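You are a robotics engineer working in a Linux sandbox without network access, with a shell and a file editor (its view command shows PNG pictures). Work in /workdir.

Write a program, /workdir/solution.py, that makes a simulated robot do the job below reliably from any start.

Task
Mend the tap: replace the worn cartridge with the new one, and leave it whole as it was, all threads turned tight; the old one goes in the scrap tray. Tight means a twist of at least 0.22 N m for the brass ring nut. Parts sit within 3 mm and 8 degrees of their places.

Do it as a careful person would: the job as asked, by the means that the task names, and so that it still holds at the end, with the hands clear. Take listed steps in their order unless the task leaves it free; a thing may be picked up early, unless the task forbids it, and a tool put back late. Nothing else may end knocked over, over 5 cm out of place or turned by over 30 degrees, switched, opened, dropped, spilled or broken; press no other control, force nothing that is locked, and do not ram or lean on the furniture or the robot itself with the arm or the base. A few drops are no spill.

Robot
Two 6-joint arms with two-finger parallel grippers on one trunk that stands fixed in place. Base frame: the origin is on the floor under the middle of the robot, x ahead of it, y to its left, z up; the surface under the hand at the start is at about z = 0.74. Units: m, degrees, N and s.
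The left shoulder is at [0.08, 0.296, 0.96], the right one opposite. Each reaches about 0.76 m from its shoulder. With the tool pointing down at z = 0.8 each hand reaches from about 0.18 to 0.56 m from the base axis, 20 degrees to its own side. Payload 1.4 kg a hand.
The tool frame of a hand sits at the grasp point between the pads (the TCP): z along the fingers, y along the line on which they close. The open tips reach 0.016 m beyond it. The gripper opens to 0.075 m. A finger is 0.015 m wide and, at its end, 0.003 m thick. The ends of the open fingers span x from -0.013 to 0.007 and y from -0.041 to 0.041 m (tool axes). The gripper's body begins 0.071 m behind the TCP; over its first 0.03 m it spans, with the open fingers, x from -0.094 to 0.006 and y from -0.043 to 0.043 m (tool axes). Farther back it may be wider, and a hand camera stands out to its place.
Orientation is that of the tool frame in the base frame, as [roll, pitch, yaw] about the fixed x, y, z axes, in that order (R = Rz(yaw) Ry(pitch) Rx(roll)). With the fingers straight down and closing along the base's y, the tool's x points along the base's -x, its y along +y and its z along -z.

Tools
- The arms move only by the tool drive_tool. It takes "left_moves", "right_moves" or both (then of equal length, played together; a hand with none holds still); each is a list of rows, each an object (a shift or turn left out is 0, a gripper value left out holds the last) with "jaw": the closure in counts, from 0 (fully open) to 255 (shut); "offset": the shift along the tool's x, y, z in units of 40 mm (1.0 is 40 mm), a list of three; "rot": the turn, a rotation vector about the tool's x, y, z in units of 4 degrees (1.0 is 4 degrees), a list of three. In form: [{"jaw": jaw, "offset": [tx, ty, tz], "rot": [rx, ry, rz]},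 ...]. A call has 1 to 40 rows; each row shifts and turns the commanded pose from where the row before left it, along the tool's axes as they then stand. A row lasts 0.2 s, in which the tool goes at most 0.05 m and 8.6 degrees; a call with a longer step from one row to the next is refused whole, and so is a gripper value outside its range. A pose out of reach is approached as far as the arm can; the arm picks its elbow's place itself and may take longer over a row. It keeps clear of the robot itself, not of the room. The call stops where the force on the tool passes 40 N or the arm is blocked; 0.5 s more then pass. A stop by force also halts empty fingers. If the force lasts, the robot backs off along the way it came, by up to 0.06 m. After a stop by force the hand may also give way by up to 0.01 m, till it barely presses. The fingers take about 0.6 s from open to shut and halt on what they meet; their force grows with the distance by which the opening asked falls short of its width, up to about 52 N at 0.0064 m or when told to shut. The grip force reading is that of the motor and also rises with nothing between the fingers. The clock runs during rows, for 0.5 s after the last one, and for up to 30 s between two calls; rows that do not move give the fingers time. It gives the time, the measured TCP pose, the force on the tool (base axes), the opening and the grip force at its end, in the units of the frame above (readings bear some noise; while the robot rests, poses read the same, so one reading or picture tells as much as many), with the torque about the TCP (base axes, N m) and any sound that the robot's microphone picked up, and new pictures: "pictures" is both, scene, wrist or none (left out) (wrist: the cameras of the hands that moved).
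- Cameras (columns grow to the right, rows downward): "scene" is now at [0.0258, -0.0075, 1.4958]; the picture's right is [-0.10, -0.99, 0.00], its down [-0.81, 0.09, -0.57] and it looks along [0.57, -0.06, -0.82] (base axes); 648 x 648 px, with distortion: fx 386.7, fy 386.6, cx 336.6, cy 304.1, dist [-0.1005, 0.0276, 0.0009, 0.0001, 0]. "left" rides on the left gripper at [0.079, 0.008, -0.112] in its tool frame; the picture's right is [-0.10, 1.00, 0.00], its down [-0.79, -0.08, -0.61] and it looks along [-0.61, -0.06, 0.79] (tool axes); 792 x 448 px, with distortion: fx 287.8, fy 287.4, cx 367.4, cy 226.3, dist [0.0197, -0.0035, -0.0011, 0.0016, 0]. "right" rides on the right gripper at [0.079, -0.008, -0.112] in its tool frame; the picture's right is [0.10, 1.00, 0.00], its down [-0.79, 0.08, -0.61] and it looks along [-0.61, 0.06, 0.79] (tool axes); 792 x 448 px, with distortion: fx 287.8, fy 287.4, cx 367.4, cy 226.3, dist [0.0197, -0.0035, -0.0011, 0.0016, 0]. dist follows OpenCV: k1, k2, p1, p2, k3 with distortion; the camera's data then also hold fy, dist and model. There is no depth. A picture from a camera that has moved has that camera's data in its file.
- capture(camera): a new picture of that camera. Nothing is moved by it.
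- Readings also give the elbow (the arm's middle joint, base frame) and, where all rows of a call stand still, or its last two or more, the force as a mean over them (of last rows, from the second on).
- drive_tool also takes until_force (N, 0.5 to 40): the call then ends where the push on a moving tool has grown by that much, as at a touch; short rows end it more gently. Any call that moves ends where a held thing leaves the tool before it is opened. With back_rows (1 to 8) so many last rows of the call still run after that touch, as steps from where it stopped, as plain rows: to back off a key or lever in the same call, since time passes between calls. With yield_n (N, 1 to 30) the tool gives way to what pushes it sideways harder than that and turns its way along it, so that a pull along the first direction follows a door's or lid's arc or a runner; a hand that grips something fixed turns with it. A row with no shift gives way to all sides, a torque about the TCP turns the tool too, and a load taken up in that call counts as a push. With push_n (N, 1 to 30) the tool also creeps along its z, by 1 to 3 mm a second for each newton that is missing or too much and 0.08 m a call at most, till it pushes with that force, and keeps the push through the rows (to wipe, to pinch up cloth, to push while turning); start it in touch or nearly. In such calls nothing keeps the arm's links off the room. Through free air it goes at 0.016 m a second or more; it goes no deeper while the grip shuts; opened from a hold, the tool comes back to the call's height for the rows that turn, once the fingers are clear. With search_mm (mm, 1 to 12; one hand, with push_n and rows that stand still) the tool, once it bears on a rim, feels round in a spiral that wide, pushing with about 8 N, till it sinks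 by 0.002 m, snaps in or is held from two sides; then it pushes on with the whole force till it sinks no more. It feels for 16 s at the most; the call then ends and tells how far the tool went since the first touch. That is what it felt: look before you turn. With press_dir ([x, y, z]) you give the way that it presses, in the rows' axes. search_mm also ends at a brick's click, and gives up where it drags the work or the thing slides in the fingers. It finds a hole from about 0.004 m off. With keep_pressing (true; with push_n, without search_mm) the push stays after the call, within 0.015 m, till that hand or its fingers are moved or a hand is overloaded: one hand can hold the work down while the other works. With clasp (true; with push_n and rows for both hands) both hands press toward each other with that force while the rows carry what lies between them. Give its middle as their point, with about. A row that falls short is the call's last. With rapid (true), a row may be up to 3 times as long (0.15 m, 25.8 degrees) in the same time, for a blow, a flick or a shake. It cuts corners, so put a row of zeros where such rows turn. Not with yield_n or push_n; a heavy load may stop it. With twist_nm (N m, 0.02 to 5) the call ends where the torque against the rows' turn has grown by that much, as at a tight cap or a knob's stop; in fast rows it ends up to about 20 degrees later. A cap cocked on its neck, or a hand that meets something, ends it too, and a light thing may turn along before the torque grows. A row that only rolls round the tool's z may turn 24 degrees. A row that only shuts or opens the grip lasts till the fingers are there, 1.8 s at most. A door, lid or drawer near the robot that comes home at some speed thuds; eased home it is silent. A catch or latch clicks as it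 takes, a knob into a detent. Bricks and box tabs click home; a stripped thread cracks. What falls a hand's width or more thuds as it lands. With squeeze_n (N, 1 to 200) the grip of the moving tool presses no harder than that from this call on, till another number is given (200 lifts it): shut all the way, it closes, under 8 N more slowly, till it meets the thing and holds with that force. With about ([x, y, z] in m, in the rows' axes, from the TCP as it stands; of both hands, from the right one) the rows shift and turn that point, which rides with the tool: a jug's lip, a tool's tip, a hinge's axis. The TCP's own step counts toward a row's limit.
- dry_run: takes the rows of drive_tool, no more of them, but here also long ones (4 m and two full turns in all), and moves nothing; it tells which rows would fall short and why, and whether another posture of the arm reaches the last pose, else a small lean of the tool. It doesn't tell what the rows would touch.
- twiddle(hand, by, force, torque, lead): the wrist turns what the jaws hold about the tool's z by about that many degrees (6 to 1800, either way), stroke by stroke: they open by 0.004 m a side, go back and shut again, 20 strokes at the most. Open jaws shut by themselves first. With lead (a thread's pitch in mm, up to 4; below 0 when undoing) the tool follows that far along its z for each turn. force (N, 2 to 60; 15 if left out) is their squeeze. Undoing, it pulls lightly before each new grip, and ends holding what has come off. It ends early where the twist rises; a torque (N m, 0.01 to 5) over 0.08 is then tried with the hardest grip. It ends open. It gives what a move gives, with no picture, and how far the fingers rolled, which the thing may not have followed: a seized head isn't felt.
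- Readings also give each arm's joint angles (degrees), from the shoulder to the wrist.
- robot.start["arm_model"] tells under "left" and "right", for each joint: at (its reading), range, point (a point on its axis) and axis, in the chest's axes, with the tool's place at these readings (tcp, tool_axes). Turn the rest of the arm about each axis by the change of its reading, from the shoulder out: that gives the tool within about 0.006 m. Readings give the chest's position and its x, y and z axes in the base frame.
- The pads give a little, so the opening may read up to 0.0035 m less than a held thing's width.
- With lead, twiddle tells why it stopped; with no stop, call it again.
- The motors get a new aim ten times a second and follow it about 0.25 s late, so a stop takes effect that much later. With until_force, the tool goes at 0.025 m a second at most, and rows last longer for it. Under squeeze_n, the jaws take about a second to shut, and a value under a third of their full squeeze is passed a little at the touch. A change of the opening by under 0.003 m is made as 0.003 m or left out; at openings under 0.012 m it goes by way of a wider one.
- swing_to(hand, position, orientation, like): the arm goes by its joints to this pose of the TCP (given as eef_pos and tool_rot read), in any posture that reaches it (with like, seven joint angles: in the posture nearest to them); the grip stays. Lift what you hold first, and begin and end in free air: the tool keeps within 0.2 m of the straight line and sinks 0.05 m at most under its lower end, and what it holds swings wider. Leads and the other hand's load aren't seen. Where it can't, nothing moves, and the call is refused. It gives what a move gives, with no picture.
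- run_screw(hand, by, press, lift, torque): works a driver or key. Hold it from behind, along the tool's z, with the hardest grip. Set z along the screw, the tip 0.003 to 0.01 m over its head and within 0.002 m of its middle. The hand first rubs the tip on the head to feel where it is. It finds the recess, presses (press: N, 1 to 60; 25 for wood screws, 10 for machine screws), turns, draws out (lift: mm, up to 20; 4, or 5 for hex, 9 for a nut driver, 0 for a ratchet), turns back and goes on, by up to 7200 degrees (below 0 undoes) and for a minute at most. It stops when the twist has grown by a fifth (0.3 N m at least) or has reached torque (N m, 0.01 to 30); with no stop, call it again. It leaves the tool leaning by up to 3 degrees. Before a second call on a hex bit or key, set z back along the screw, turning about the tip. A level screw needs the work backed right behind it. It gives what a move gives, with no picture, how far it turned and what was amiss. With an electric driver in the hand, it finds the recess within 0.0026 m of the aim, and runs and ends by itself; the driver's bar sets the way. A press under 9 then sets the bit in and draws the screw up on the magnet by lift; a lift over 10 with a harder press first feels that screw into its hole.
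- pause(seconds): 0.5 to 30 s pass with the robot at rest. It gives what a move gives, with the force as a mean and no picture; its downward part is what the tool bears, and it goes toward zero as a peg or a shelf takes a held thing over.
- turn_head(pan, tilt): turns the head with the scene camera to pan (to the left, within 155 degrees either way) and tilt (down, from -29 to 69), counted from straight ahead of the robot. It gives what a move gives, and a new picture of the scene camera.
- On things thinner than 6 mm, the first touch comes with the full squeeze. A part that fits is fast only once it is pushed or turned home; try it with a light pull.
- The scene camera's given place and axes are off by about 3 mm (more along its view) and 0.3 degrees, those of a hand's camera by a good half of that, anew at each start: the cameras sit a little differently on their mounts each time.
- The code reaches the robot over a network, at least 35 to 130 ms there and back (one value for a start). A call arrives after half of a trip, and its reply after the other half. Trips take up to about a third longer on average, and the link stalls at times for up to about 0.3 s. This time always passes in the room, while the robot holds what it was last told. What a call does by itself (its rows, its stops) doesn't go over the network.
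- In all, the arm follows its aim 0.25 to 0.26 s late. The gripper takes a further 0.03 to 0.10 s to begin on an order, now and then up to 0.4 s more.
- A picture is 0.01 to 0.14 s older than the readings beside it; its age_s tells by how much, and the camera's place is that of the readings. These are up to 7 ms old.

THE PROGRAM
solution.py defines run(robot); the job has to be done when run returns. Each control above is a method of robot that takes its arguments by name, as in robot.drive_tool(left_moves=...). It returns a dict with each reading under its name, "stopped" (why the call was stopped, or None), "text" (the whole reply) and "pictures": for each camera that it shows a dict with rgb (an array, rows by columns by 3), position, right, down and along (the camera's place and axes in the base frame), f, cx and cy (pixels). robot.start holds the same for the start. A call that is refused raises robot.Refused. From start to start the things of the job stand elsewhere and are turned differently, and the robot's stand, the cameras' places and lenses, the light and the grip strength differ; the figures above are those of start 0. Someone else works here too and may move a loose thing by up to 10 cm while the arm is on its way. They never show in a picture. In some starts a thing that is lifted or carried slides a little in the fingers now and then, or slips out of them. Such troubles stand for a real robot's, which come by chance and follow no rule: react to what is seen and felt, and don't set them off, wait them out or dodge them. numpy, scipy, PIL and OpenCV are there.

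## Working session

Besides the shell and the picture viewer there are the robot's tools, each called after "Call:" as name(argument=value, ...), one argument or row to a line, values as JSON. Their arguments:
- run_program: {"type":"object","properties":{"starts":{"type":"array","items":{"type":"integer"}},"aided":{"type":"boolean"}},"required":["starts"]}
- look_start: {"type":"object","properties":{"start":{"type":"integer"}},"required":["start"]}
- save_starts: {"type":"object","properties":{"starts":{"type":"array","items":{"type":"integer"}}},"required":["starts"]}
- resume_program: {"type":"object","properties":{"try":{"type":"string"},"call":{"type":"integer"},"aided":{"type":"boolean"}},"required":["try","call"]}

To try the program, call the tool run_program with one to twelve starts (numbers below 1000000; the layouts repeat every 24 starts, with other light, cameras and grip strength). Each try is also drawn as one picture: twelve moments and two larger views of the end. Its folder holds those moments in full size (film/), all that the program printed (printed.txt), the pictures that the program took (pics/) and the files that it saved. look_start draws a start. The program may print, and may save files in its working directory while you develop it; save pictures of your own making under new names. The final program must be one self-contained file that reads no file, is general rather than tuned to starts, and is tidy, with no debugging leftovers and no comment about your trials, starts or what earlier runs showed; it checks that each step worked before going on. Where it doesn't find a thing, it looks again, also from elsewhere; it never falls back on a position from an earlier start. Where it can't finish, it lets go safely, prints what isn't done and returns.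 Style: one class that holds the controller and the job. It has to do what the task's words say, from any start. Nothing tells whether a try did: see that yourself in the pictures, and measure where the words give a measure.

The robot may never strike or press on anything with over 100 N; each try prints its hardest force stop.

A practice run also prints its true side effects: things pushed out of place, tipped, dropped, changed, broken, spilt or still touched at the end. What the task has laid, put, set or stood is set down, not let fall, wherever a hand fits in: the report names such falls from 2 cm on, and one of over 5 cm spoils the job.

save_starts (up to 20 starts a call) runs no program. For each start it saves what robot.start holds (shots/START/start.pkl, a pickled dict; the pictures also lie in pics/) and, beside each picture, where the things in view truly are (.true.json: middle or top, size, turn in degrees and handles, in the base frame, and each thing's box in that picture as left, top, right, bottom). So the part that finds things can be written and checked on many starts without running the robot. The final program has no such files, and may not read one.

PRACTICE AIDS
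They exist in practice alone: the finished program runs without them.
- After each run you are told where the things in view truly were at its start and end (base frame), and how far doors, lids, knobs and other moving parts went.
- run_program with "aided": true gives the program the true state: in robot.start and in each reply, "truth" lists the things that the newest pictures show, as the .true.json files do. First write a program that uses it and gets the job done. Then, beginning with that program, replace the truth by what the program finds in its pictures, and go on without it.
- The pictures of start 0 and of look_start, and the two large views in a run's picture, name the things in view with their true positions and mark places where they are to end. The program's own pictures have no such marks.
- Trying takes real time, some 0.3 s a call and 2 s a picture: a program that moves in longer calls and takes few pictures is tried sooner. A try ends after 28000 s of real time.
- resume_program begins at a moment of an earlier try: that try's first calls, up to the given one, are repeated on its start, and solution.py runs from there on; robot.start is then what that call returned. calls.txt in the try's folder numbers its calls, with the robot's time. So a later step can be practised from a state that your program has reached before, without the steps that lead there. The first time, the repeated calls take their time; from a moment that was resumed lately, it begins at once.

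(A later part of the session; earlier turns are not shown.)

```bash
cd /workdir/src; cat a_geom.py b_shapes.py c_vision.py
```

```text
"""Mend a mixer tap: strip it, scrap the worn cartridge, fit the new one and rebuild it.

Lengths are metres and angles degrees, in the robot's base frame, unless a name says otherwise.
A pose is a position and a rotation matrix. A part's own frame sits in the middle of its foot,
with z up and x along its lever arm or key; the tap's frame has x along the spout.
"""
from types import SimpleNamespace as Record

import cv2
import numpy as np
from scipy import ndimage
from scipy.spatial.transform import Rotation

X, Y, Z = 0, 1, 2
UP = np.array([0.0, 0.0, 1.0])
MM = 1e-3
TABLE = 0.74


# ---------------------------------------------------------------- geometry

def spin(axis, degrees):
    """Rotation matrices about a coordinate axis."""
    angle = np.radians(degrees)
    i, j = (axis + 1) % 3, (axis + 2) % 3
    R = np.zeros(np.shape(angle) + (3, 3))
    R[..., axis, axis] = 1
    R[..., i, i] = R[..., j, j] = np.cos(angle)
    R[..., j, i] = np.sin(angle)
    R[..., i, j] = -np.sin(angle)
    return R


def apply(R, v):
    return (R @ np.asarray(v, float)[..., None])[..., 0]


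def to_vector(R):
    return np.degrees(Rotation.from_matrix(R).as_rotvec())


def to_matrix(vector):
    return Rotation.from_rotvec(np.radians(vector)).as_matrix()


def length(v):
    return np.linalg.norm(v, axis=-1)


def unit(v):
    return v / np.maximum(length(v), 1e-12)[..., None]


def wrap(degrees):
    return (degrees + 180) % 360 - 180


def bearing(v):
    return np.degrees(np.arctan2(v[..., Y], v[..., X]))


def pointing(heading, tilt=0.0):
    """Tool axes with the camera behind the heading and the fingers tilted forward along it."""
    return spin(Z, heading) @ spin(Y, 180 - np.asarray(tilt, float))


def nudged(p, R, x):
    """A pose shifted by x[:3] and turned about its own origin by the rotation vector x[3:]."""
    return p + x[:3], to_matrix(x[3:]) @ R


def difference(p, R, p0, R0):
    return np.r_[p - p0, to_vector(R @ R0.T)]


# ---------------------------------------------------------------- the arms
# Joints: swing, shoulder, elbow bend, wrist pitch, wrist side, roll; alike for both arms.

LINKS = np.array([0.264, 0.2522, 0.074])
SHOULDER_OFFSET = 0.02
TCP_FROM_WRIST = np.array([0.044, 0.0, 0.1663])
JOINT_LOW = np.array([-140.0, -85.0, 10.0, -70.0, -84.0, -116.0])
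JOINT_HIGH = np.array([140.0, 114.0, 150.0, 100.0, 84.0, 116.0])
FRICTION = np.array([0.48, 0.85, 0.3, 0.38, 0.45, 0.4])     # how far a joint trails its aim
BACKLASH = np.array([0.18, 0, 0, 0, 0, 0])                  # how far a link trails its motor
STIFFNESS = np.array([75.0, 80.0, 80.0, 10.0, 10.0, 10.0])  # N m per radian


def forward(base, q):
    pitch = np.radians(np.cumsum(q[..., 1:4], axis=-1))
    out, up = SHOULDER_OFFSET + np.sin(pitch) @ LINKS, np.cos(pitch) @ LINKS
    swing = spin(Z, q[..., 0])
    R = swing @ spin(Y, q[..., 1:4].sum(-1)) @ spin(X, q[..., 4]) @ spin(Z, q[..., 5])
    return base + apply(swing, np.stack([out, 0 * out, up], -1)) + apply(R, TCP_FROM_WRIST), R


def inverse(base, p, R):
    """Joints for tool poses, elbow up; the elbow comes out straight where a pose is too far."""
    wrist = p - apply(R, TCP_FROM_WRIST) - base
    swing = bearing(wrist)
    M = spin(Z, -swing) @ R
    pitch = np.arctan2(M[..., 0, 2], M[..., 2, 2]) % (2 * np.pi)
    side = -np.arcsin(np.clip(M[..., 1, 2], -1, 1))
    roll = np.arctan2(M[..., 1, 0], M[..., 1, 1])
    upper, fore, last = LINKS
    out = length(wrist[..., :2]) - SHOULDER_OFFSET - last * np.sin(pitch)
    up = wrist[..., Z] - last * np.cos(pitch)
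    elbow = np.arccos(np.clip((out ** 2 + up ** 2 - upper ** 2 - fore ** 2) / (2 * upper * fore), -1, 1))
    shoulder = np.arctan2(out, up) - np.arctan2(fore * np.sin(elbow), upper + fore * np.cos(elbow))
    return np.degrees(np.stack([np.radians(swing), shoulder, elbow, pitch - shoulder - elbow, side, roll], -1))


def slack(q):
    """Degrees left to the nearest joint limit."""
    return np.minimum(q - JOINT_LOW, JOINT_HIGH - q).min(-1)


# ---------------------------------------------------------------- the things (written in mm)
# A shape is a list of convex solids. The outline of a solid is looked for between its own tone
# and the one around it; it is hidden by other solids of the same layer or a higher one.
# Chrome sides mirror the table, so of chrome parts only the grey top is modelled.

def drum(radius, *heights, at=(0, 0)):
    angles = np.radians(np.arange(0, 360, 7.5))
    return np.array([(at[X] + radius * np.cos(a), at[Y] + radius * np.sin(a), z) for z in heights for a in angles])


def block(xs, ys, zs):
    return np.array([(x, y, z) for x in xs for y in ys for z in zs], float)


def solid(points, tone=None, around=None, layer=0, skirt=0, faces=None):
    return Record(points=points * MM, tone=tone, around=around or f"not {tone}", layer=layer,
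                  skirt=skirt * MM, faces=faces)


def thing(name, shape, radius, waist, bulk, period=0, **sizes):
    """A thing's model. waist: the height of its middle as it shows; period: the turn after which
    it looks the same (0 if round); bulk: rounded boxes (x, half length, half width, radius, top).
    Parts also have: seat, the height of their foot on the tap; rim, that at which they stall if
    offered off-centre; clear, that at which they are free of the tap; grip, the height of the TCP
    over their foot; width, between the fingers; and, for pressing on them with the fingertips,
    crown, the height of their top, and hole, the opening that straddles its middle.
    """
    return Record(name=name, shape=shape, radius=radius * MM, waist=waist * MM, bulk=np.array(bulk) * MM,
                  period=period, p=None, yaw=0.0, where="table", **{k: v * MM for k, v in sizes.items()})


def boxes(item):
    """The corners of the rounded boxes that a thing fills, in its own frame."""
    ring = drum(1, 0)[3::6]
    return [np.concatenate([(x, 0, z) + np.sign(ring) * (half_length, half_width, 0) + radius * ring for z in (0, top)])
            for x, half_length, half_width, radius, top in item.bulk]


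def tap_model():
    plate = solid(block((-74.7, 74.7), (-64.7, 64.7), (18,)), "plate", "table", skirt=18)
    washers = [solid(drum(8, 18, 19.3, at=(x, y)), "grey", "plate", layer=1) for x in (-60, 60) for y in (-50, 50)]
    body = solid(drum(28, 18, 85), layer=2)
    bulk = [(0, 75, 65, 0, 24), (0, 0, 0, 27, 85), (55, 30, 0, 11, 70), (125, 40, 0, 11, 86)]
    return thing("tap", [plate, *washers, body], 70, 18, bulk, period=180)


def tray_model():
    shape = [solid(np.r_[block((-63, 63), (-48, 48), (0,)), block((-65, 65), (-50, 50), (30,))], "red")]
    return thing("scrap tray", shape, 57, 15, [(0, 65, 50, 0, 30)], period=180, floor=4)


def lever_model():
    handle = np.r_[block((6,), (-7, 7), (26,)), block((86,), (-7, 7), (31,))]
    shape = [solid(drum(20.3, 20), "grey"), solid(handle, "grey")]
    return thing("lever", shape, 20, 20, [(0, 0, 0, 21, 26), (45, 34, 0, 8, 33)], period=360,
                 seat=114, rim=129, clear=139, grip=20, width=41, crown=26, hole=8)


def dome_model():
    shape = [solid(drum(25.8, 31), "grey"), solid(drum(13.5, 34), "not grey", "grey", layer=1)]
    return thing("dome", shape, 26, 31, [(0, 0, 0, 27, 34)],
                 seat=75, rim=103, clear=139, grip=20, width=52.5, crown=34, hole=31)


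def nut_model():
    return thing("ring nut", [solid(np.r_[drum(23.1, 0.5, 24.5), drum(21, 27)], "brass")], 24, 15, [(0, 0, 0, 24, 27)],
                 seat=76, rim=98, clear=139, grip=20, width=46)


def cartridge_model(name, colour, keyed):
    shape = [solid(drum(17.5, 0, 32.6), colour), solid(drum(12, 32.6, 46), colour)]
    if keyed:
        shape += [solid(block((-4.5, 4.5), (-4.5, 4.5), (46, 66)), "grey", layer=1),
                  solid(block((17.2, 19.5), (-4, 4), (9, 29)), f"not {colour}", colour, layer=1, faces=(1, 0, 0))]
    return thing(name, shape, 19, 22, [(0, 0, 0, 19, 46), (0, 0, 0, 7, 66)], period=360 * keyed,
                 seat=65, rim=85, clear=93, grip=38, width=34, crown=46, hole=15)


SPOUT = np.linspace((80, 0, 64), (160, 0, 82), 12) * MM     # points along the top of the spout
KEY_SLOT = -90                                              # bearing of the key's slot from the spout
THREAD_PITCH = 1.5 * MM
THREAD_LENGTH = 1080                                        # degrees from the nut's seat till it is free
OPEN = 75 * MM
FINGERTIP = 16 * MM                                         # beyond the TCP


def hand_solids(opening):
    """The two fingers, the gripper's body and its camera, as points in the tool frame."""
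    half = opening / 2 / MM
    sections = ((16, -3, 6, 3.5), (0, -15, 8, 7), (-20, -29, 10, 12), (-40, -42, 10, 17), (-71, -62, 10, 24))
    finger = np.concatenate([block((front, back), (half, half + thick), (z,)) for z, front, back, thick in sections])
    body = block((-94, -40, 12), (-48, 0, 48), (-67, -97))
    return [finger * MM, finger * [1, -1, 1] * MM, body * MM]


def arm_solids(base, q):
    """Generous hulls round an arm's upper arm, forearm and hand."""
    pitch = np.radians(np.cumsum(q[1:3]))
    links = np.c_[np.sin(pitch), [0, 0], np.cos(pitch)] * LINKS[:2, None] @ spin(Z, q[0]).T
    chain = [base - 0.05 * UP, *(base + np.cumsum(links, axis=0)), forward(base, q)[0]]
    ball = np.r_[drum(70, -30, 30), drum(40, -70, 70)] * MM
    return [np.r_[a + ball, b + ball] for a, b in zip(chain, chain[1:])]


WRIST = np.r_[block((45, 100), (-25, 25), (-100,)), block((-100, 10), (-50, 50), (-200,))] * MM


# ---------------------------------------------------------------- pictures
# Colours are told apart by log(R/G) and log(B/G), counted from those of the table top.

TONES = {
    "table": lambda red, blue: np.hypot(red, blue) < 0.12,
    "grey": lambda red, blue: np.hypot(red - 0.19, blue - 0.16) < 0.12,
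    "plate": lambda red, blue: (abs(red - 0.24) < 0.14) & (abs(blue + 0.18) < 0.23),
    "brown": lambda red, blue: np.hypot(red - 0.45, blue + 0.22) < 0.24,
    "brass": lambda red, blue: (blue < -0.35) & (abs(red - 0.45) < 0.35),
    "blue": lambda red, blue: blue - red > 0.55,
    "red": lambda red, blue: red > 0.8,
}
PROBE = 2.5         # pixels from an edge at which the tones on its two sides are read
SPACING = 5.0       # pixels between the points of an outline


def make_view(picture, p=None, R=None):
    """A picture prepared for measuring, seen from the given camera pose or its own."""
    if p is None:
        p, R = camera_of(picture)
    rgb = picture["rgb"].astype(np.float32)
    soft = np.log(cv2.GaussianBlur(rgb, (0, 0), 0.8) + 4)
    red, blue = soft[..., 0] - soft[..., 1], soft[..., 2] - soft[..., 1]
    green = np.where(soft[..., 1] > np.log(40), -np.maximum(red, blue), -1)
    table = green >= 0.6 * max(np.percentile(green, 93), 0) if green.max() > 0 else green == green.max()
    return Record(p=p, R=R, rgb=rgb, red=red - np.median(red[table]), blue=blue - np.median(blue[table]),
                  focal=np.array([picture["f"], picture.get("fy", picture["f"])]),
                  centre=np.array([picture["cx"], picture["cy"]]), dist=picture.get("dist", [0] * 5),
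                  open=np.ones(rgb.shape[:2], np.uint8), floor=0.0, tones={})


def camera_of(picture):
    axes = np.array([picture["right"], picture["down"], picture["along"]], float).T
    return np.array(picture["position"], float), Rotation.from_matrix(axes).as_matrix()


def tone(view, name):
    """Where a tone shows (or, with "not", any other), as a map of ones and zeros."""
    if name not in view.tones:
        found = TONES[name.split()[-1]](view.red, view.blue)
        view.tones[name] = ((found != name.startswith("not")) * view.open).astype(np.float32)
    return view.tones[name]


def flatten(view, points):
    local = (points - view.p) @ view.R
    return local[..., :2] / np.maximum(local[..., 2:], 0.01)


def project(view, points):
    x, y = np.moveaxis(np.clip(flatten(view, points), -2.5, 2.5), -1, 0)
    k1, k2, p1, p2, k3 = view.dist
    r2 = np.minimum(x * x + y * y, 3.0)
    gain = 1 + r2 * (k1 + r2 * (k2 + r2 * k3))
    bent = [x * gain + 2 * p1 * x * y + p2 * (r2 + 2 * x * x), y * gain + p1 * (r2 + 2 * y * y) + 2 * p2 * x * y]
    return np.stack(bent, -1) * view.focal + view.centre


def sample(image, pixels):
    """Image values at sub-pixel places; zero outside the picture."""
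    rows = np.asarray(pixels, np.float32).reshape(len(pixels), -1, 2)
    return cv2.remap(image, rows, None, cv2.INTER_LINEAR).reshape(np.shape(pixels)[:-1] + image.shape[2:])


def blank(view, points, margin=3):
    """Leave out the part of a view that a convex thing covers."""
    hull = cv2.convexHull(np.rint(project(view, points)).astype(np.int32))
    cv2.fillConvexPoly(view.open, hull, 0)
    cv2.polylines(view.open, [hull], True, 0, 2 * margin)
    view.tones.clear()


def outline(view, shape, p, R):
    """For each solid of a shape at a pose: the visible points of its outline and their normals."""
    hulls = []
    for body in shape:
        points = p + body.points @ R.T
        if body.faces is None or unit((view.p - p)[:2]) @ (R @ body.faces)[:2] > 0.1:
            flat = flatten(view, points).astype(np.float32)
            order = cv2.convexHull(flat, returnPoints=False)[:, 0]
            hulls.append((body, points[order], flat[order]))
    pieces = []
    for body, corners, flat in hulls:
        if body.tone is None or len(corners) < 3:
            continue
        ring = np.r_[corners, corners[:1]]
        run = np.r_[0, np.cumsum(length(np.diff(np.r_[flat, flat[:1]], axis=0)))] * view.focal[0]
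        count = int(np.clip(run[-1] / SPACING, 12, 120))
        at = (np.arange(count) + 0.5) * run[-1] / count
        points, ahead, behind = (np.stack([np.interp(at + d, run, c) for c in ring.T], -1) for d in (0, 1, -1))
        pixels = project(view, points)
        normals = unit(project(view, ahead) - project(view, behind))[:, ::-1] * [1, -1]
        seen = (sample(view.open, pixels) > 0) & (points[:, Z] > view.floor)
        for other, _, cover in hulls:
            if other is not body and other.layer >= body.layer:
                sides = unit(np.roll(cover, -1, 0) - cover)[:, ::-1] * [1, -1]
                outside = (flatten(view, points) @ sides.T - (cover * sides).sum(1)).max(1)
                seen &= outside * view.focal[0] > 1
        if seen.any():
            skirt = np.maximum(((project(view, points - body.skirt * UP) - pixels) * normals).sum(1), 0)
            pieces.append(Record(body=body, points=points[seen], pixels=pixels[seen], normals=normals[seen],
                                 skirt=skirt[seen]))
    return pieces


def agreement(view, piece, pixels, probe=PROBE):
    """How well the tones on both sides of an outline's points fit, were they at these pixels."""
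    inside = pixels - probe * piece.normals[:, None]
    outside = pixels + (probe + piece.skirt)[:, None, None] * piece.normals[:, None]
    return sample(tone(view, piece.body.tone), inside) * sample(tone(view, piece.body.around), outside)


def find_edges(view, piece, reach):
    """For an outline's points: how far out along the normal the edge lies, and whether there is one."""
    steps = np.arange(-reach - 1.5, reach + 1.6, 0.5)
    line = piece.pixels[:, None] + steps[:, None] * piece.normals[:, None]
    along = piece.normals[:, None, ::-1] * [1, -1]
    profile = sum(sample(view.rgb, line + k * along) for k in (-1, 0, 1)) / 3
    slope = ndimage.convolve1d(length(profile[:, 2:] - profile[:, :-2]), [0.25, 0.5, 0.25], axis=1)
    steps, line = steps[2:-2], line[:, 2:-2]
    before, here, after = slope[:, :-2], slope[:, 1:-1], slope[:, 2:]
    peaks = (here >= before) & (here >= after) & (here > 2.5) & (agreement(view, piece, line) > 0.5)
    best = np.argmax(peaks * np.sqrt(here) * np.exp(-0.5 * (steps / reach) ** 2), axis=1)
    before, here, after, found = (a[np.arange(len(best)), best] for a in (before, here, after, peaks))
    return steps[best] + 0.25 * (before - after) / np.minimum(before - 2 * here + after, -1e-6), found


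def fit(view, shape, p, R, spread, start=np.zeros(6), reaches=(6, 4, 3, 2)):
    """Fit a shape's outline to a view, given the covariance of its pose about (p, R).

    Returns the change of pose, its covariance, the number of points that lie on an edge, their
    share of all visible ones, and whether the shape's key showed.
    """
    x, doubt, hits, prior = start, spread, np.zeros(1), np.linalg.inv(spread)
    key = []
    for reach in reaches:
        origin, axes = nudged(p, R, x)
        pieces = outline(view, shape, origin, axes)
        if not pieces:
            break
        points, pixels, normals = (np.concatenate([getattr(piece, key) for piece in pieces])
                                   for key in ("points", "pixels", "normals"))
        offsets, found = map(np.concatenate, zip(*(find_edges(view, piece, reach) for piece in pieces)))
        pull = np.stack([((project(view, points + 1e-5 * e) - pixels) * normals).sum(1) / 1e-5
                         for e in np.eye(3)], -1)
        slopes = np.c_[pull, np.radians(np.cross(points - origin, pull))]
        step = np.zeros(6)
        for tolerance in (reach, reach / 2, reach / 3):
            weights = found / (1 + ((offsets - slopes @ step) / tolerance) ** 2) / (0.4 * reach) ** 2
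            doubt = np.linalg.inv(prior + slopes.T @ (slopes * weights[:, None]))
            step = doubt @ (slopes.T @ (offsets * weights) - prior @ x)
        x, hits = x + step, found & (abs(offsets - slopes @ step) < 1.2)
        key = hits[np.concatenate([[piece.body.faces is not None] * len(piece.points) for piece in pieces])]
    return Record(x=x, doubt=doubt, hits=int(hits.sum()), share=hits.mean(), keyed=sum(key) > max(5, 0.45 * len(key)))


def match(view, shape, p, R, yaws, reach):
    """The pose near (p, R), turned by one of these yaws and shifted by up to so many pixels, that suits best."""
    step = max(1.5, reach / 15)
    span = np.arange(-reach, reach + 0.1, step)
    shifts = np.stack(np.meshgrid(span, span), -1).reshape(-1, 2)
    best, pose = -np.inf, (p, R)
    for yaw in yaws:
        axes = spin(Z, yaw) @ R
        pieces = outline(view, shape, p, axes)
        if pieces:
            scores = sum((agreement(view, piece, piece.pixels[:, None] + shifts, max(PROBE, step)) - 0.3).sum(0)
                         for piece in pieces)
            scores += ndimage.uniform_filter(scores.reshape(len(span), -1), 3, mode="nearest").ravel()
            if scores.max() > best:
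                middle = np.concatenate([piece.points for piece in pieces]).mean(0)
                slopes = (project(view, middle + 1e-4 * np.eye(3)[:2]) - project(view, middle)).T / 1e-4
                best, pose = scores.max(), (p + np.r_[np.linalg.lstsq(slopes, shifts[scores.argmax()], rcond=None)[0], 0], axes)
    return pose


def table_grid(centre, radius, step, height=0.0):
    span = np.arange(-radius, radius + step / 2, step)
    return np.stack(np.broadcast_arrays(centre[X] + span[:, None], centre[Y] + span, TABLE + height), -1)


def patches(view, item, near, radius, count=4):
    """Places on the table near a point where a patch of a thing's tone and size shows."""
    grid = table_grid(near, radius + 3 * item.radius, item.radius / 6, item.waist)
    shown = sample(tone(view, item.shape[0].tone), project(view, grid))
    strength = cv2.GaussianBlur(shown, (0, 0), 3.5) - cv2.GaussianBlur(shown, (0, 0), 9)
    peaks = (strength == ndimage.maximum_filter(strength, 9)) & (strength > 0.05)
    peaks &= length((grid - near)[..., :2]) < radius + item.radius
    return grid[peaks][np.argsort(-strength[peaks])[:count]] - item.waist * UP


def reaches_for(pixels):
    """Narrowing search widths for edges that may lie so many pixels off at first."""
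    return np.geomspace(np.clip(pixels, 3, 14), 2, 4 if pixels < 8 else 6)


def model_error(view, item, p):
    """Covariance of the pose error that a slightly wrong size or outline of a model causes."""
    waist = item.waist * UP
    small = item.radius < 0.04
    columns = [np.r_[(p + waist - view.p) * (0.01 if small else 0.002), 0, 0, 0]]
    columns += [np.r_[np.radians(np.cross(waist, axis)), axis] * (2.0 if small else 0.1) for axis in np.eye(3)[:2]]
    return np.transpose(columns) @ columns
```

```bash
cd /workdir/src; cat d_control.py
```

```text
# ---------------------------------------------------------------- the robot and its job
# What is estimated of each arm: joint offsets, their drifting part, a shift of the whole arm,
# and the camera's error on its mount (shift, turn).
OFFSETS, DRIFT, SHIFT, MOUNT = slice(0, 6), slice(6, 12), slice(12, 15), slice(15, 21)
ERROR_SPREAD = np.r_[0.8, 0.8, 0.8, 4.5, 1.5, 3.5, 0.1, 0.15, 0.2, 0.3, 0.3, 0.3,
                     [20 * MM] * 3, [1.5 * MM] * 3, [0.4] * 3]
HOME = np.array([95.0, 0.0, 85.0, 85.0, 0.0, 0.0])      # swung out to the arm's own side
HEADINGS = np.arange(-180, 180, 10.0)[:, None]          # grips are chosen on this grid
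TILTS = np.arange(0, 51, 5.0)
CELL = 5 * MM                                           # of the map of the table
IMPOSSIBLE = 10.0                                       # the cost of a grip that can't be made
PATIENCE = 6                                            # setbacks in one step before giving up
TIGHT = 0.45                                            # N m as read, which includes the wrist's friction


class TapMender:
    """Drives the two arms by what their cameras see, and mends the tap.

    A step that did not work raises RuntimeError and is tried again from the state it left.
    """

    def __init__(self, robot):
        self.robot = robot
        self.arms = [self.new_arm("left", 1), self.new_arm("right", -1)]
        self.main = None
        self.tap, self.tray = tap_model(), tray_model()
        self.lever, self.dome, self.nut = lever_model(), dome_model(), nut_model()
        self.worn = cartridge_model("worn cartridge", "brown", keyed=False)
        self.new = cartridge_model("new cartridge", "blue", keyed=True)
        self.parts = [self.lever, self.dome, self.nut, self.worn, self.new]
        self.platform = thing("robot's platform", [], 0, 0, [(0, 120, 430, 0, 130)])
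        self.platform.p = np.array([0.047, 0, TABLE])
        self.clutter = None
        self.spots = np.zeros((0, 3))
        self.nut_undone = 0.0
        self.key_missed = []

    # ------------------------------------------------------------ an arm's state

    def new_arm(self, name, side):
        start = self.robot.start
        arm = Record(name=name, side=side, base=np.array(start["chest position"]) + [0.06, 0.3 * side, 0],
                     errors=np.zeros(len(ERROR_SPREAD)), doubt=np.diag(ERROR_SPREAD ** 2),
                     q=None, part=None, hold=None, taken=None, calibrated=False, heard="")
        self.read(arm, start)
        arm.aim = arm.motor
        p, R = forward(arm.base, arm.motor)
        place, axes = camera_of(start["pictures"][name])
        arm.mount = R.T @ (place - p), R.T @ axes
        return arm

    def read(self, arm, reply):
        R = Rotation.from_euler("xyz", reply[f"{arm.name}_tool_rot"], degrees=True).as_matrix()
        self.track(arm, np.array(reply[f"{arm.name}_eef_pos"]), R)
        arm.opening = reply[f"{arm.name}_width"]
        arm.wrench = np.r_[reply[f"{arm.name}_ft_force"], reply[f"{arm.name}_wrist_torque"]]
        arm.stopped = reply["stopped"]
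        arm.heard += "".join(line for line in reply["text"].splitlines() if line.startswith("heard"))

    @staticmethod
    def track(arm, p, R):
        """Take in the pose that the motors read; what was learnt of the drift fades as they move."""
        arm.motor = inverse(arm.base, p, R)
        before = arm.motor if arm.q is None else arm.q
        arm.q = np.clip(before, arm.motor - BACKLASH, arm.motor + BACKLASH)
        kept = np.ones(len(arm.errors))
        kept[DRIFT] = np.exp(-0.02 - length(arm.q - before) / 60)
        arm.errors = arm.errors * kept
        arm.doubt = arm.doubt * np.outer(kept, kept) + np.diag((1 - kept ** 2) * ERROR_SPREAD ** 2)

    @staticmethod
    def tool(arm, q=None, errors=None):
        """Where the tool truly is, as far as the arm's errors are known."""
        q = arm.q if q is None else q
        errors = arm.errors if errors is None else errors
        return forward(arm.base + errors[SHIFT], q + errors[OFFSETS] + errors[DRIFT])

    @staticmethod
    def joints(arm, p, R):
        return inverse(arm.base + arm.errors[SHIFT], p, R) - arm.errors[OFFSETS] - arm.errors[DRIFT]

    def reach(self, arm, p, R):
        """Joints for a pose; where it is out of reach, the tool leans outward as little as will do."""
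        leans = np.arange(0, 40, 0.25)[:, None] * unit(np.cross(p - arm.base, UP))
        options = self.joints(arm, p, to_matrix(leans) @ R)
        return np.clip(options[np.argmax(np.minimum(slack(options), 0))], JOINT_LOW, JOINT_HIGH)

    def camera(self, arm, errors=None):
        errors = arm.errors if errors is None else errors
        p, R = self.tool(arm, errors=errors)
        place, axes = nudged(*arm.mount, errors[MOUNT])
        return p + R @ place, R @ axes

    def held_pose(self, arm):
        p, R = self.tool(arm)
        return p + R @ arm.hold[0], R @ arm.hold[1]

    @staticmethod
    def jacobian(arm):
        """The tool's shift (m) and turn (rad) per radian of each joint."""
        p, R = forward(arm.base, arm.motor)
        columns = [difference(*forward(arm.base, arm.motor + 0.01 * e), p, R) / 0.01 for e in np.eye(6)]
        return np.transpose(columns) * np.repeat([np.degrees(1), 1], 3)[:, None]

    # ------------------------------------------------------------ moving

    def send(self, arm, aims, opening=None, rest=0, **options):
        """Set the fingers, if an opening is given, then lead the arm's aim through these joints."""
        rows = [] if opening is None else [{"jaw": int(round(255 * (1 - min(opening / OPEN, 1))))}]
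        for aim in aims:
            step = difference(*forward(arm.base, aim), *forward(arm.base, arm.aim))
            count = int(max(length(step[:3]) / 0.047, length(step[3:]) / 8.3)) + 1
            p, R = forward(arm.base, np.linspace(arm.aim, aim, count + 1))
            rows += [{"offset": (R[i].T @ (p[i + 1] - p[i]) / 0.04).tolist(),
                      "rot": (to_vector(R[i].T @ R[i + 1]) / 4).tolist()} for i in range(count)]
            arm.aim = aim
        rows += [{}] * rest
        for first in range(0, len(rows), 40):
            self.read(arm, self.robot.drive_tool(**{f"{arm.name}_moves": rows[first:first + 40]}, **options))
            if arm.stopped:
                arm.aim = arm.motor
                break
        if arm.part and arm.opening < arm.part.width - 8 * MM:
            self.lose(arm)

    def follow(self, arm, path, free=True, load=0.0, **options):
        """Run through joint positions, one a row, aiming ahead of each by the joints' friction.

        After a move in free air the lead is known to equal the friction, which corrects the
        account that is kept of the aim.
        """
        start, lead, aims = arm.q, arm.aim - arm.q, []
        spring = self.spring(arm, load)
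        if load:
            lead = np.clip(lead - spring, -FRICTION, FRICTION)
        for before, q in zip([start, *path], path):
            way = np.sign(q - before)
            grown = way * np.minimum(way * (lead + 4 * (q - before)), FRICTION)
            lead = np.where(way * lead < FRICTION, np.where(way == 0, lead, grown), lead)
            aims.append(q + lead + spring)
        self.send(arm, aims, **options)
        if free and not arm.stopped:
            way = np.sign(arm.q - start)
            last = np.sign(path[-1] - [start, *path][len(path) // 2])
            sliding = (abs(arm.q - start) > 0.35) & (last == way) & (way * lead > 0.99 * FRICTION)
            lead = arm.aim - arm.q
            arm.aim = arm.q + np.clip(lead - 0.6 * sliding * (lead - way * FRICTION), -1.15 * FRICTION, 1.15 * FRICTION)

    def paced(self, arm, path, stride, turn):
        """A fine joint path resampled into rows of at most this length and turn, eased at both ends."""
        p, R = forward(arm.base, path)
        cost = np.maximum(length(np.diff(p, axis=0)) / stride, length(to_vector(R[1:] @ R[:-1].transpose(0, 2, 1))) / turn)
        run = np.r_[0, np.cumsum(cost + 1e-9)]
        u = np.linspace(0, 1, int(np.ceil(1.15 * run[-1])) + 1)[1:]
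        at = run[-1] * (u - 0.15 * np.sin(2 * np.pi * u) / (2 * np.pi))
        return np.stack([np.interp(at, run, joint) for joint in path.T], -1)

    def glide(self, arm, p, R, stride=0.02, **options):
        """Move the tool along a straight line."""
        p0, R0 = self.tool(arm)
        step = difference(p, R, p0, R0)
        count = int(max(length(step[:3]) / 0.01, length(step[3:]) / 4)) + 1
        path = [arm.q] + [self.reach(arm, *nudged(p0, R0, u * step)) for u in np.arange(1, count + 1) / count]
        self.follow(arm, self.paced(arm, np.array(path), stride, 6), **options)

    def settle(self, arm, p, R, tolerance=1 * MM, tries=5):
        """Bring the tool to a pose and creep up on it; tells whether it got there."""
        for _ in range(tries):
            error = difference(*self.tool(arm), *self.tool(arm, self.reach(arm, p, R)))
            if length(error * [1, 1, 0.5, 0, 0, 0]) < tolerance and length(error[3:]) < tolerance / MM:
                return True
            self.glide(arm, p, R)
        return False

    def travel(self, arm, goal, opening=None):
        """Go to joint positions through free air, arching over whatever is in the way."""
        u = np.linspace(0, 1, 41)[:, None]
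        direct = arm.q + (goal - arm.q) * (3 * u ** 2 - 2 * u ** 3)
        arches = np.array([0, 3, 6, 10, 15, 22, 30])
        paths = direct - arches[:, None, None] * np.sin(np.pi * u) * np.eye(6)[1]
        room = self.clearance(self.hand_points(arm, arm.opening), *self.tool(arm, paths))
        path = paths[np.argmax(np.minimum(room, 0.04).mean(1) - 2e-5 * arches)]
        self.follow(arm, self.paced(arm, path, 0.04, 7.8), opening=opening, rest=1)
        if arm.stopped:
            raise RuntimeError(f"the {arm.name} arm was stopped on its way")

    def rise(self, arm, height):
        """Lift the tool straight up to a height above the table."""
        p, R = self.tool(arm)
        if p[Z] < TABLE + height:
            self.glide(arm, np.r_[p[:2], TABLE + height], R)

    def go_home(self, arm):
        home = HOME * [arm.side, 1, 1, 1, 1, 1]
        if length(arm.q - home) > 5:
            self.travel(arm, home)

    def spring(self, arm, newtons):
        """By how much the joints' aim has to lead for the tool to bear down (or pull up) with a force.

        A pull is aimed straight up, so that the hand doesn't jump sideways as the part comes free.
        """
        J = self.jacobian(arm)[:3]
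        force = np.linalg.solve(J / STIFFNESS @ J.T, UP) if newtons < 0 else UP
        return -np.degrees(J.T @ force / STIFFNESS) * newtons / force[Z]

    def push(self, arm, newtons):
        aim = np.clip(arm.motor + self.spring(arm, newtons), JOINT_LOW - 1, JOINT_HIGH + 1)
        self.send(arm, np.linspace(arm.aim, aim, 3)[1:], rest=1)

    def relax(self, arm):
        self.send(arm, [arm.q + np.clip(arm.aim - arm.q, -FRICTION / 2, FRICTION / 2)])

    def sink(self, arm, p, R, step=3 * MM):
        """Lower the tool in steps to a pose beneath it; tells whether it got there unhindered."""
        stalls = 0
        while stalls < 3:
            height = self.tool(arm)[0][Z]
            if height < p[Z] + 1 * MM:
                return True
            self.follow(arm, [self.reach(arm, np.r_[p[:2], height - step], R)], free=False)
            stalled = height - self.tool(arm)[0][Z] < 0.3 * step
            stalls = stalls + 1 + (arm.wrench[Z] > 5.5) if stalled else 0
        return False

    # ------------------------------------------------------------ room to move in

    def things(self):
        return [item for item in (self.tap, self.tray, self.platform, *self.parts)
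                if item.p is not None and item.where != "hand"]

    def distance(self, points, spare=None):
        """How far points are from the nearest thing; those that stand at the spared place don't count."""
        room = np.full(points.shape[:-1], 1.0)
        if self.clutter:
            x, y, z = np.moveaxis(points - self.clutter.corner, -1, 0)
            cell = tuple(np.clip(np.rint([x / CELL, y / CELL]), 0, len(self.clutter.top) - 1).astype(int))
            room = np.maximum(self.clutter.aside[cell] - CELL, z - self.clutter.top[cell])
        for item in self.things():
            if spare is None or length((item.p - spare)[:2]) > 0.01:
                local = (points - item.p) @ spin(Z, item.yaw)
                for x, half_length, half_width, radius, top in item.bulk:
                    aside = np.hypot(np.maximum(abs(local[..., X] - x) - half_length, 0),
                                     np.maximum(abs(local[..., Y]) - half_width, 0))
                    room = np.minimum(room, np.maximum(aside - radius, local[..., Z] - top))
        return room

    def clearance(self, points, p, R, spare=None):
        """For each tool pose, how near these points of the hand come to a thing or the table."""
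        world = np.asarray(p)[..., None, :] + points @ np.swapaxes(R, -1, -2)
        return np.minimum(self.distance(world, spare), world[..., Z] - TABLE + 0.015).min(-1)

    @staticmethod
    def hand_points(arm, opening):
        points = [*hand_solids(opening), WRIST]
        if arm.part:
            points += [arm.hold[0] + box @ arm.hold[1].T for box in boxes(arm.part)]
        return np.concatenate(points)

    @staticmethod
    def gape(part):
        """The opening with which the fingers come to a part and leave it."""
        return min(part.width + 24 * MM, OPEN)

    def grip_costs(self, arm, part, foot, lift=0.03):
        """How awkward it is to hold a part at a place and lift it, for every heading and tilt."""
        p, R = foot + part.grip * UP, pointing(HEADINGS, TILTS)
        low, high = self.joints(arm, p, R), self.joints(arm, p + lift * UP, R)
        spare = np.minimum(slack(low), slack(high))
        bend = np.minimum(low, high)[..., 2]
        room = self.clearance(self.hand_points(arm, self.gape(part)), p, R, spare=foot)
        return (0.02 * abs(TILTS - 5) + 0.002 * abs(low[..., 5]) + 0.03 * np.maximum(30 - bend, 0)
                + 0.1 * np.maximum(6 - spare, 0) + 100 * np.maximum(0.02 - room, 0)
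                + IMPOSSIBLE * ((spare < 0) | (room < 3 * MM)))

    @staticmethod
    def cheapest(costs):
        i, j = np.unravel_index(np.argmin(costs), costs.shape)
        return HEADINGS[i, 0], TILTS[j]
```

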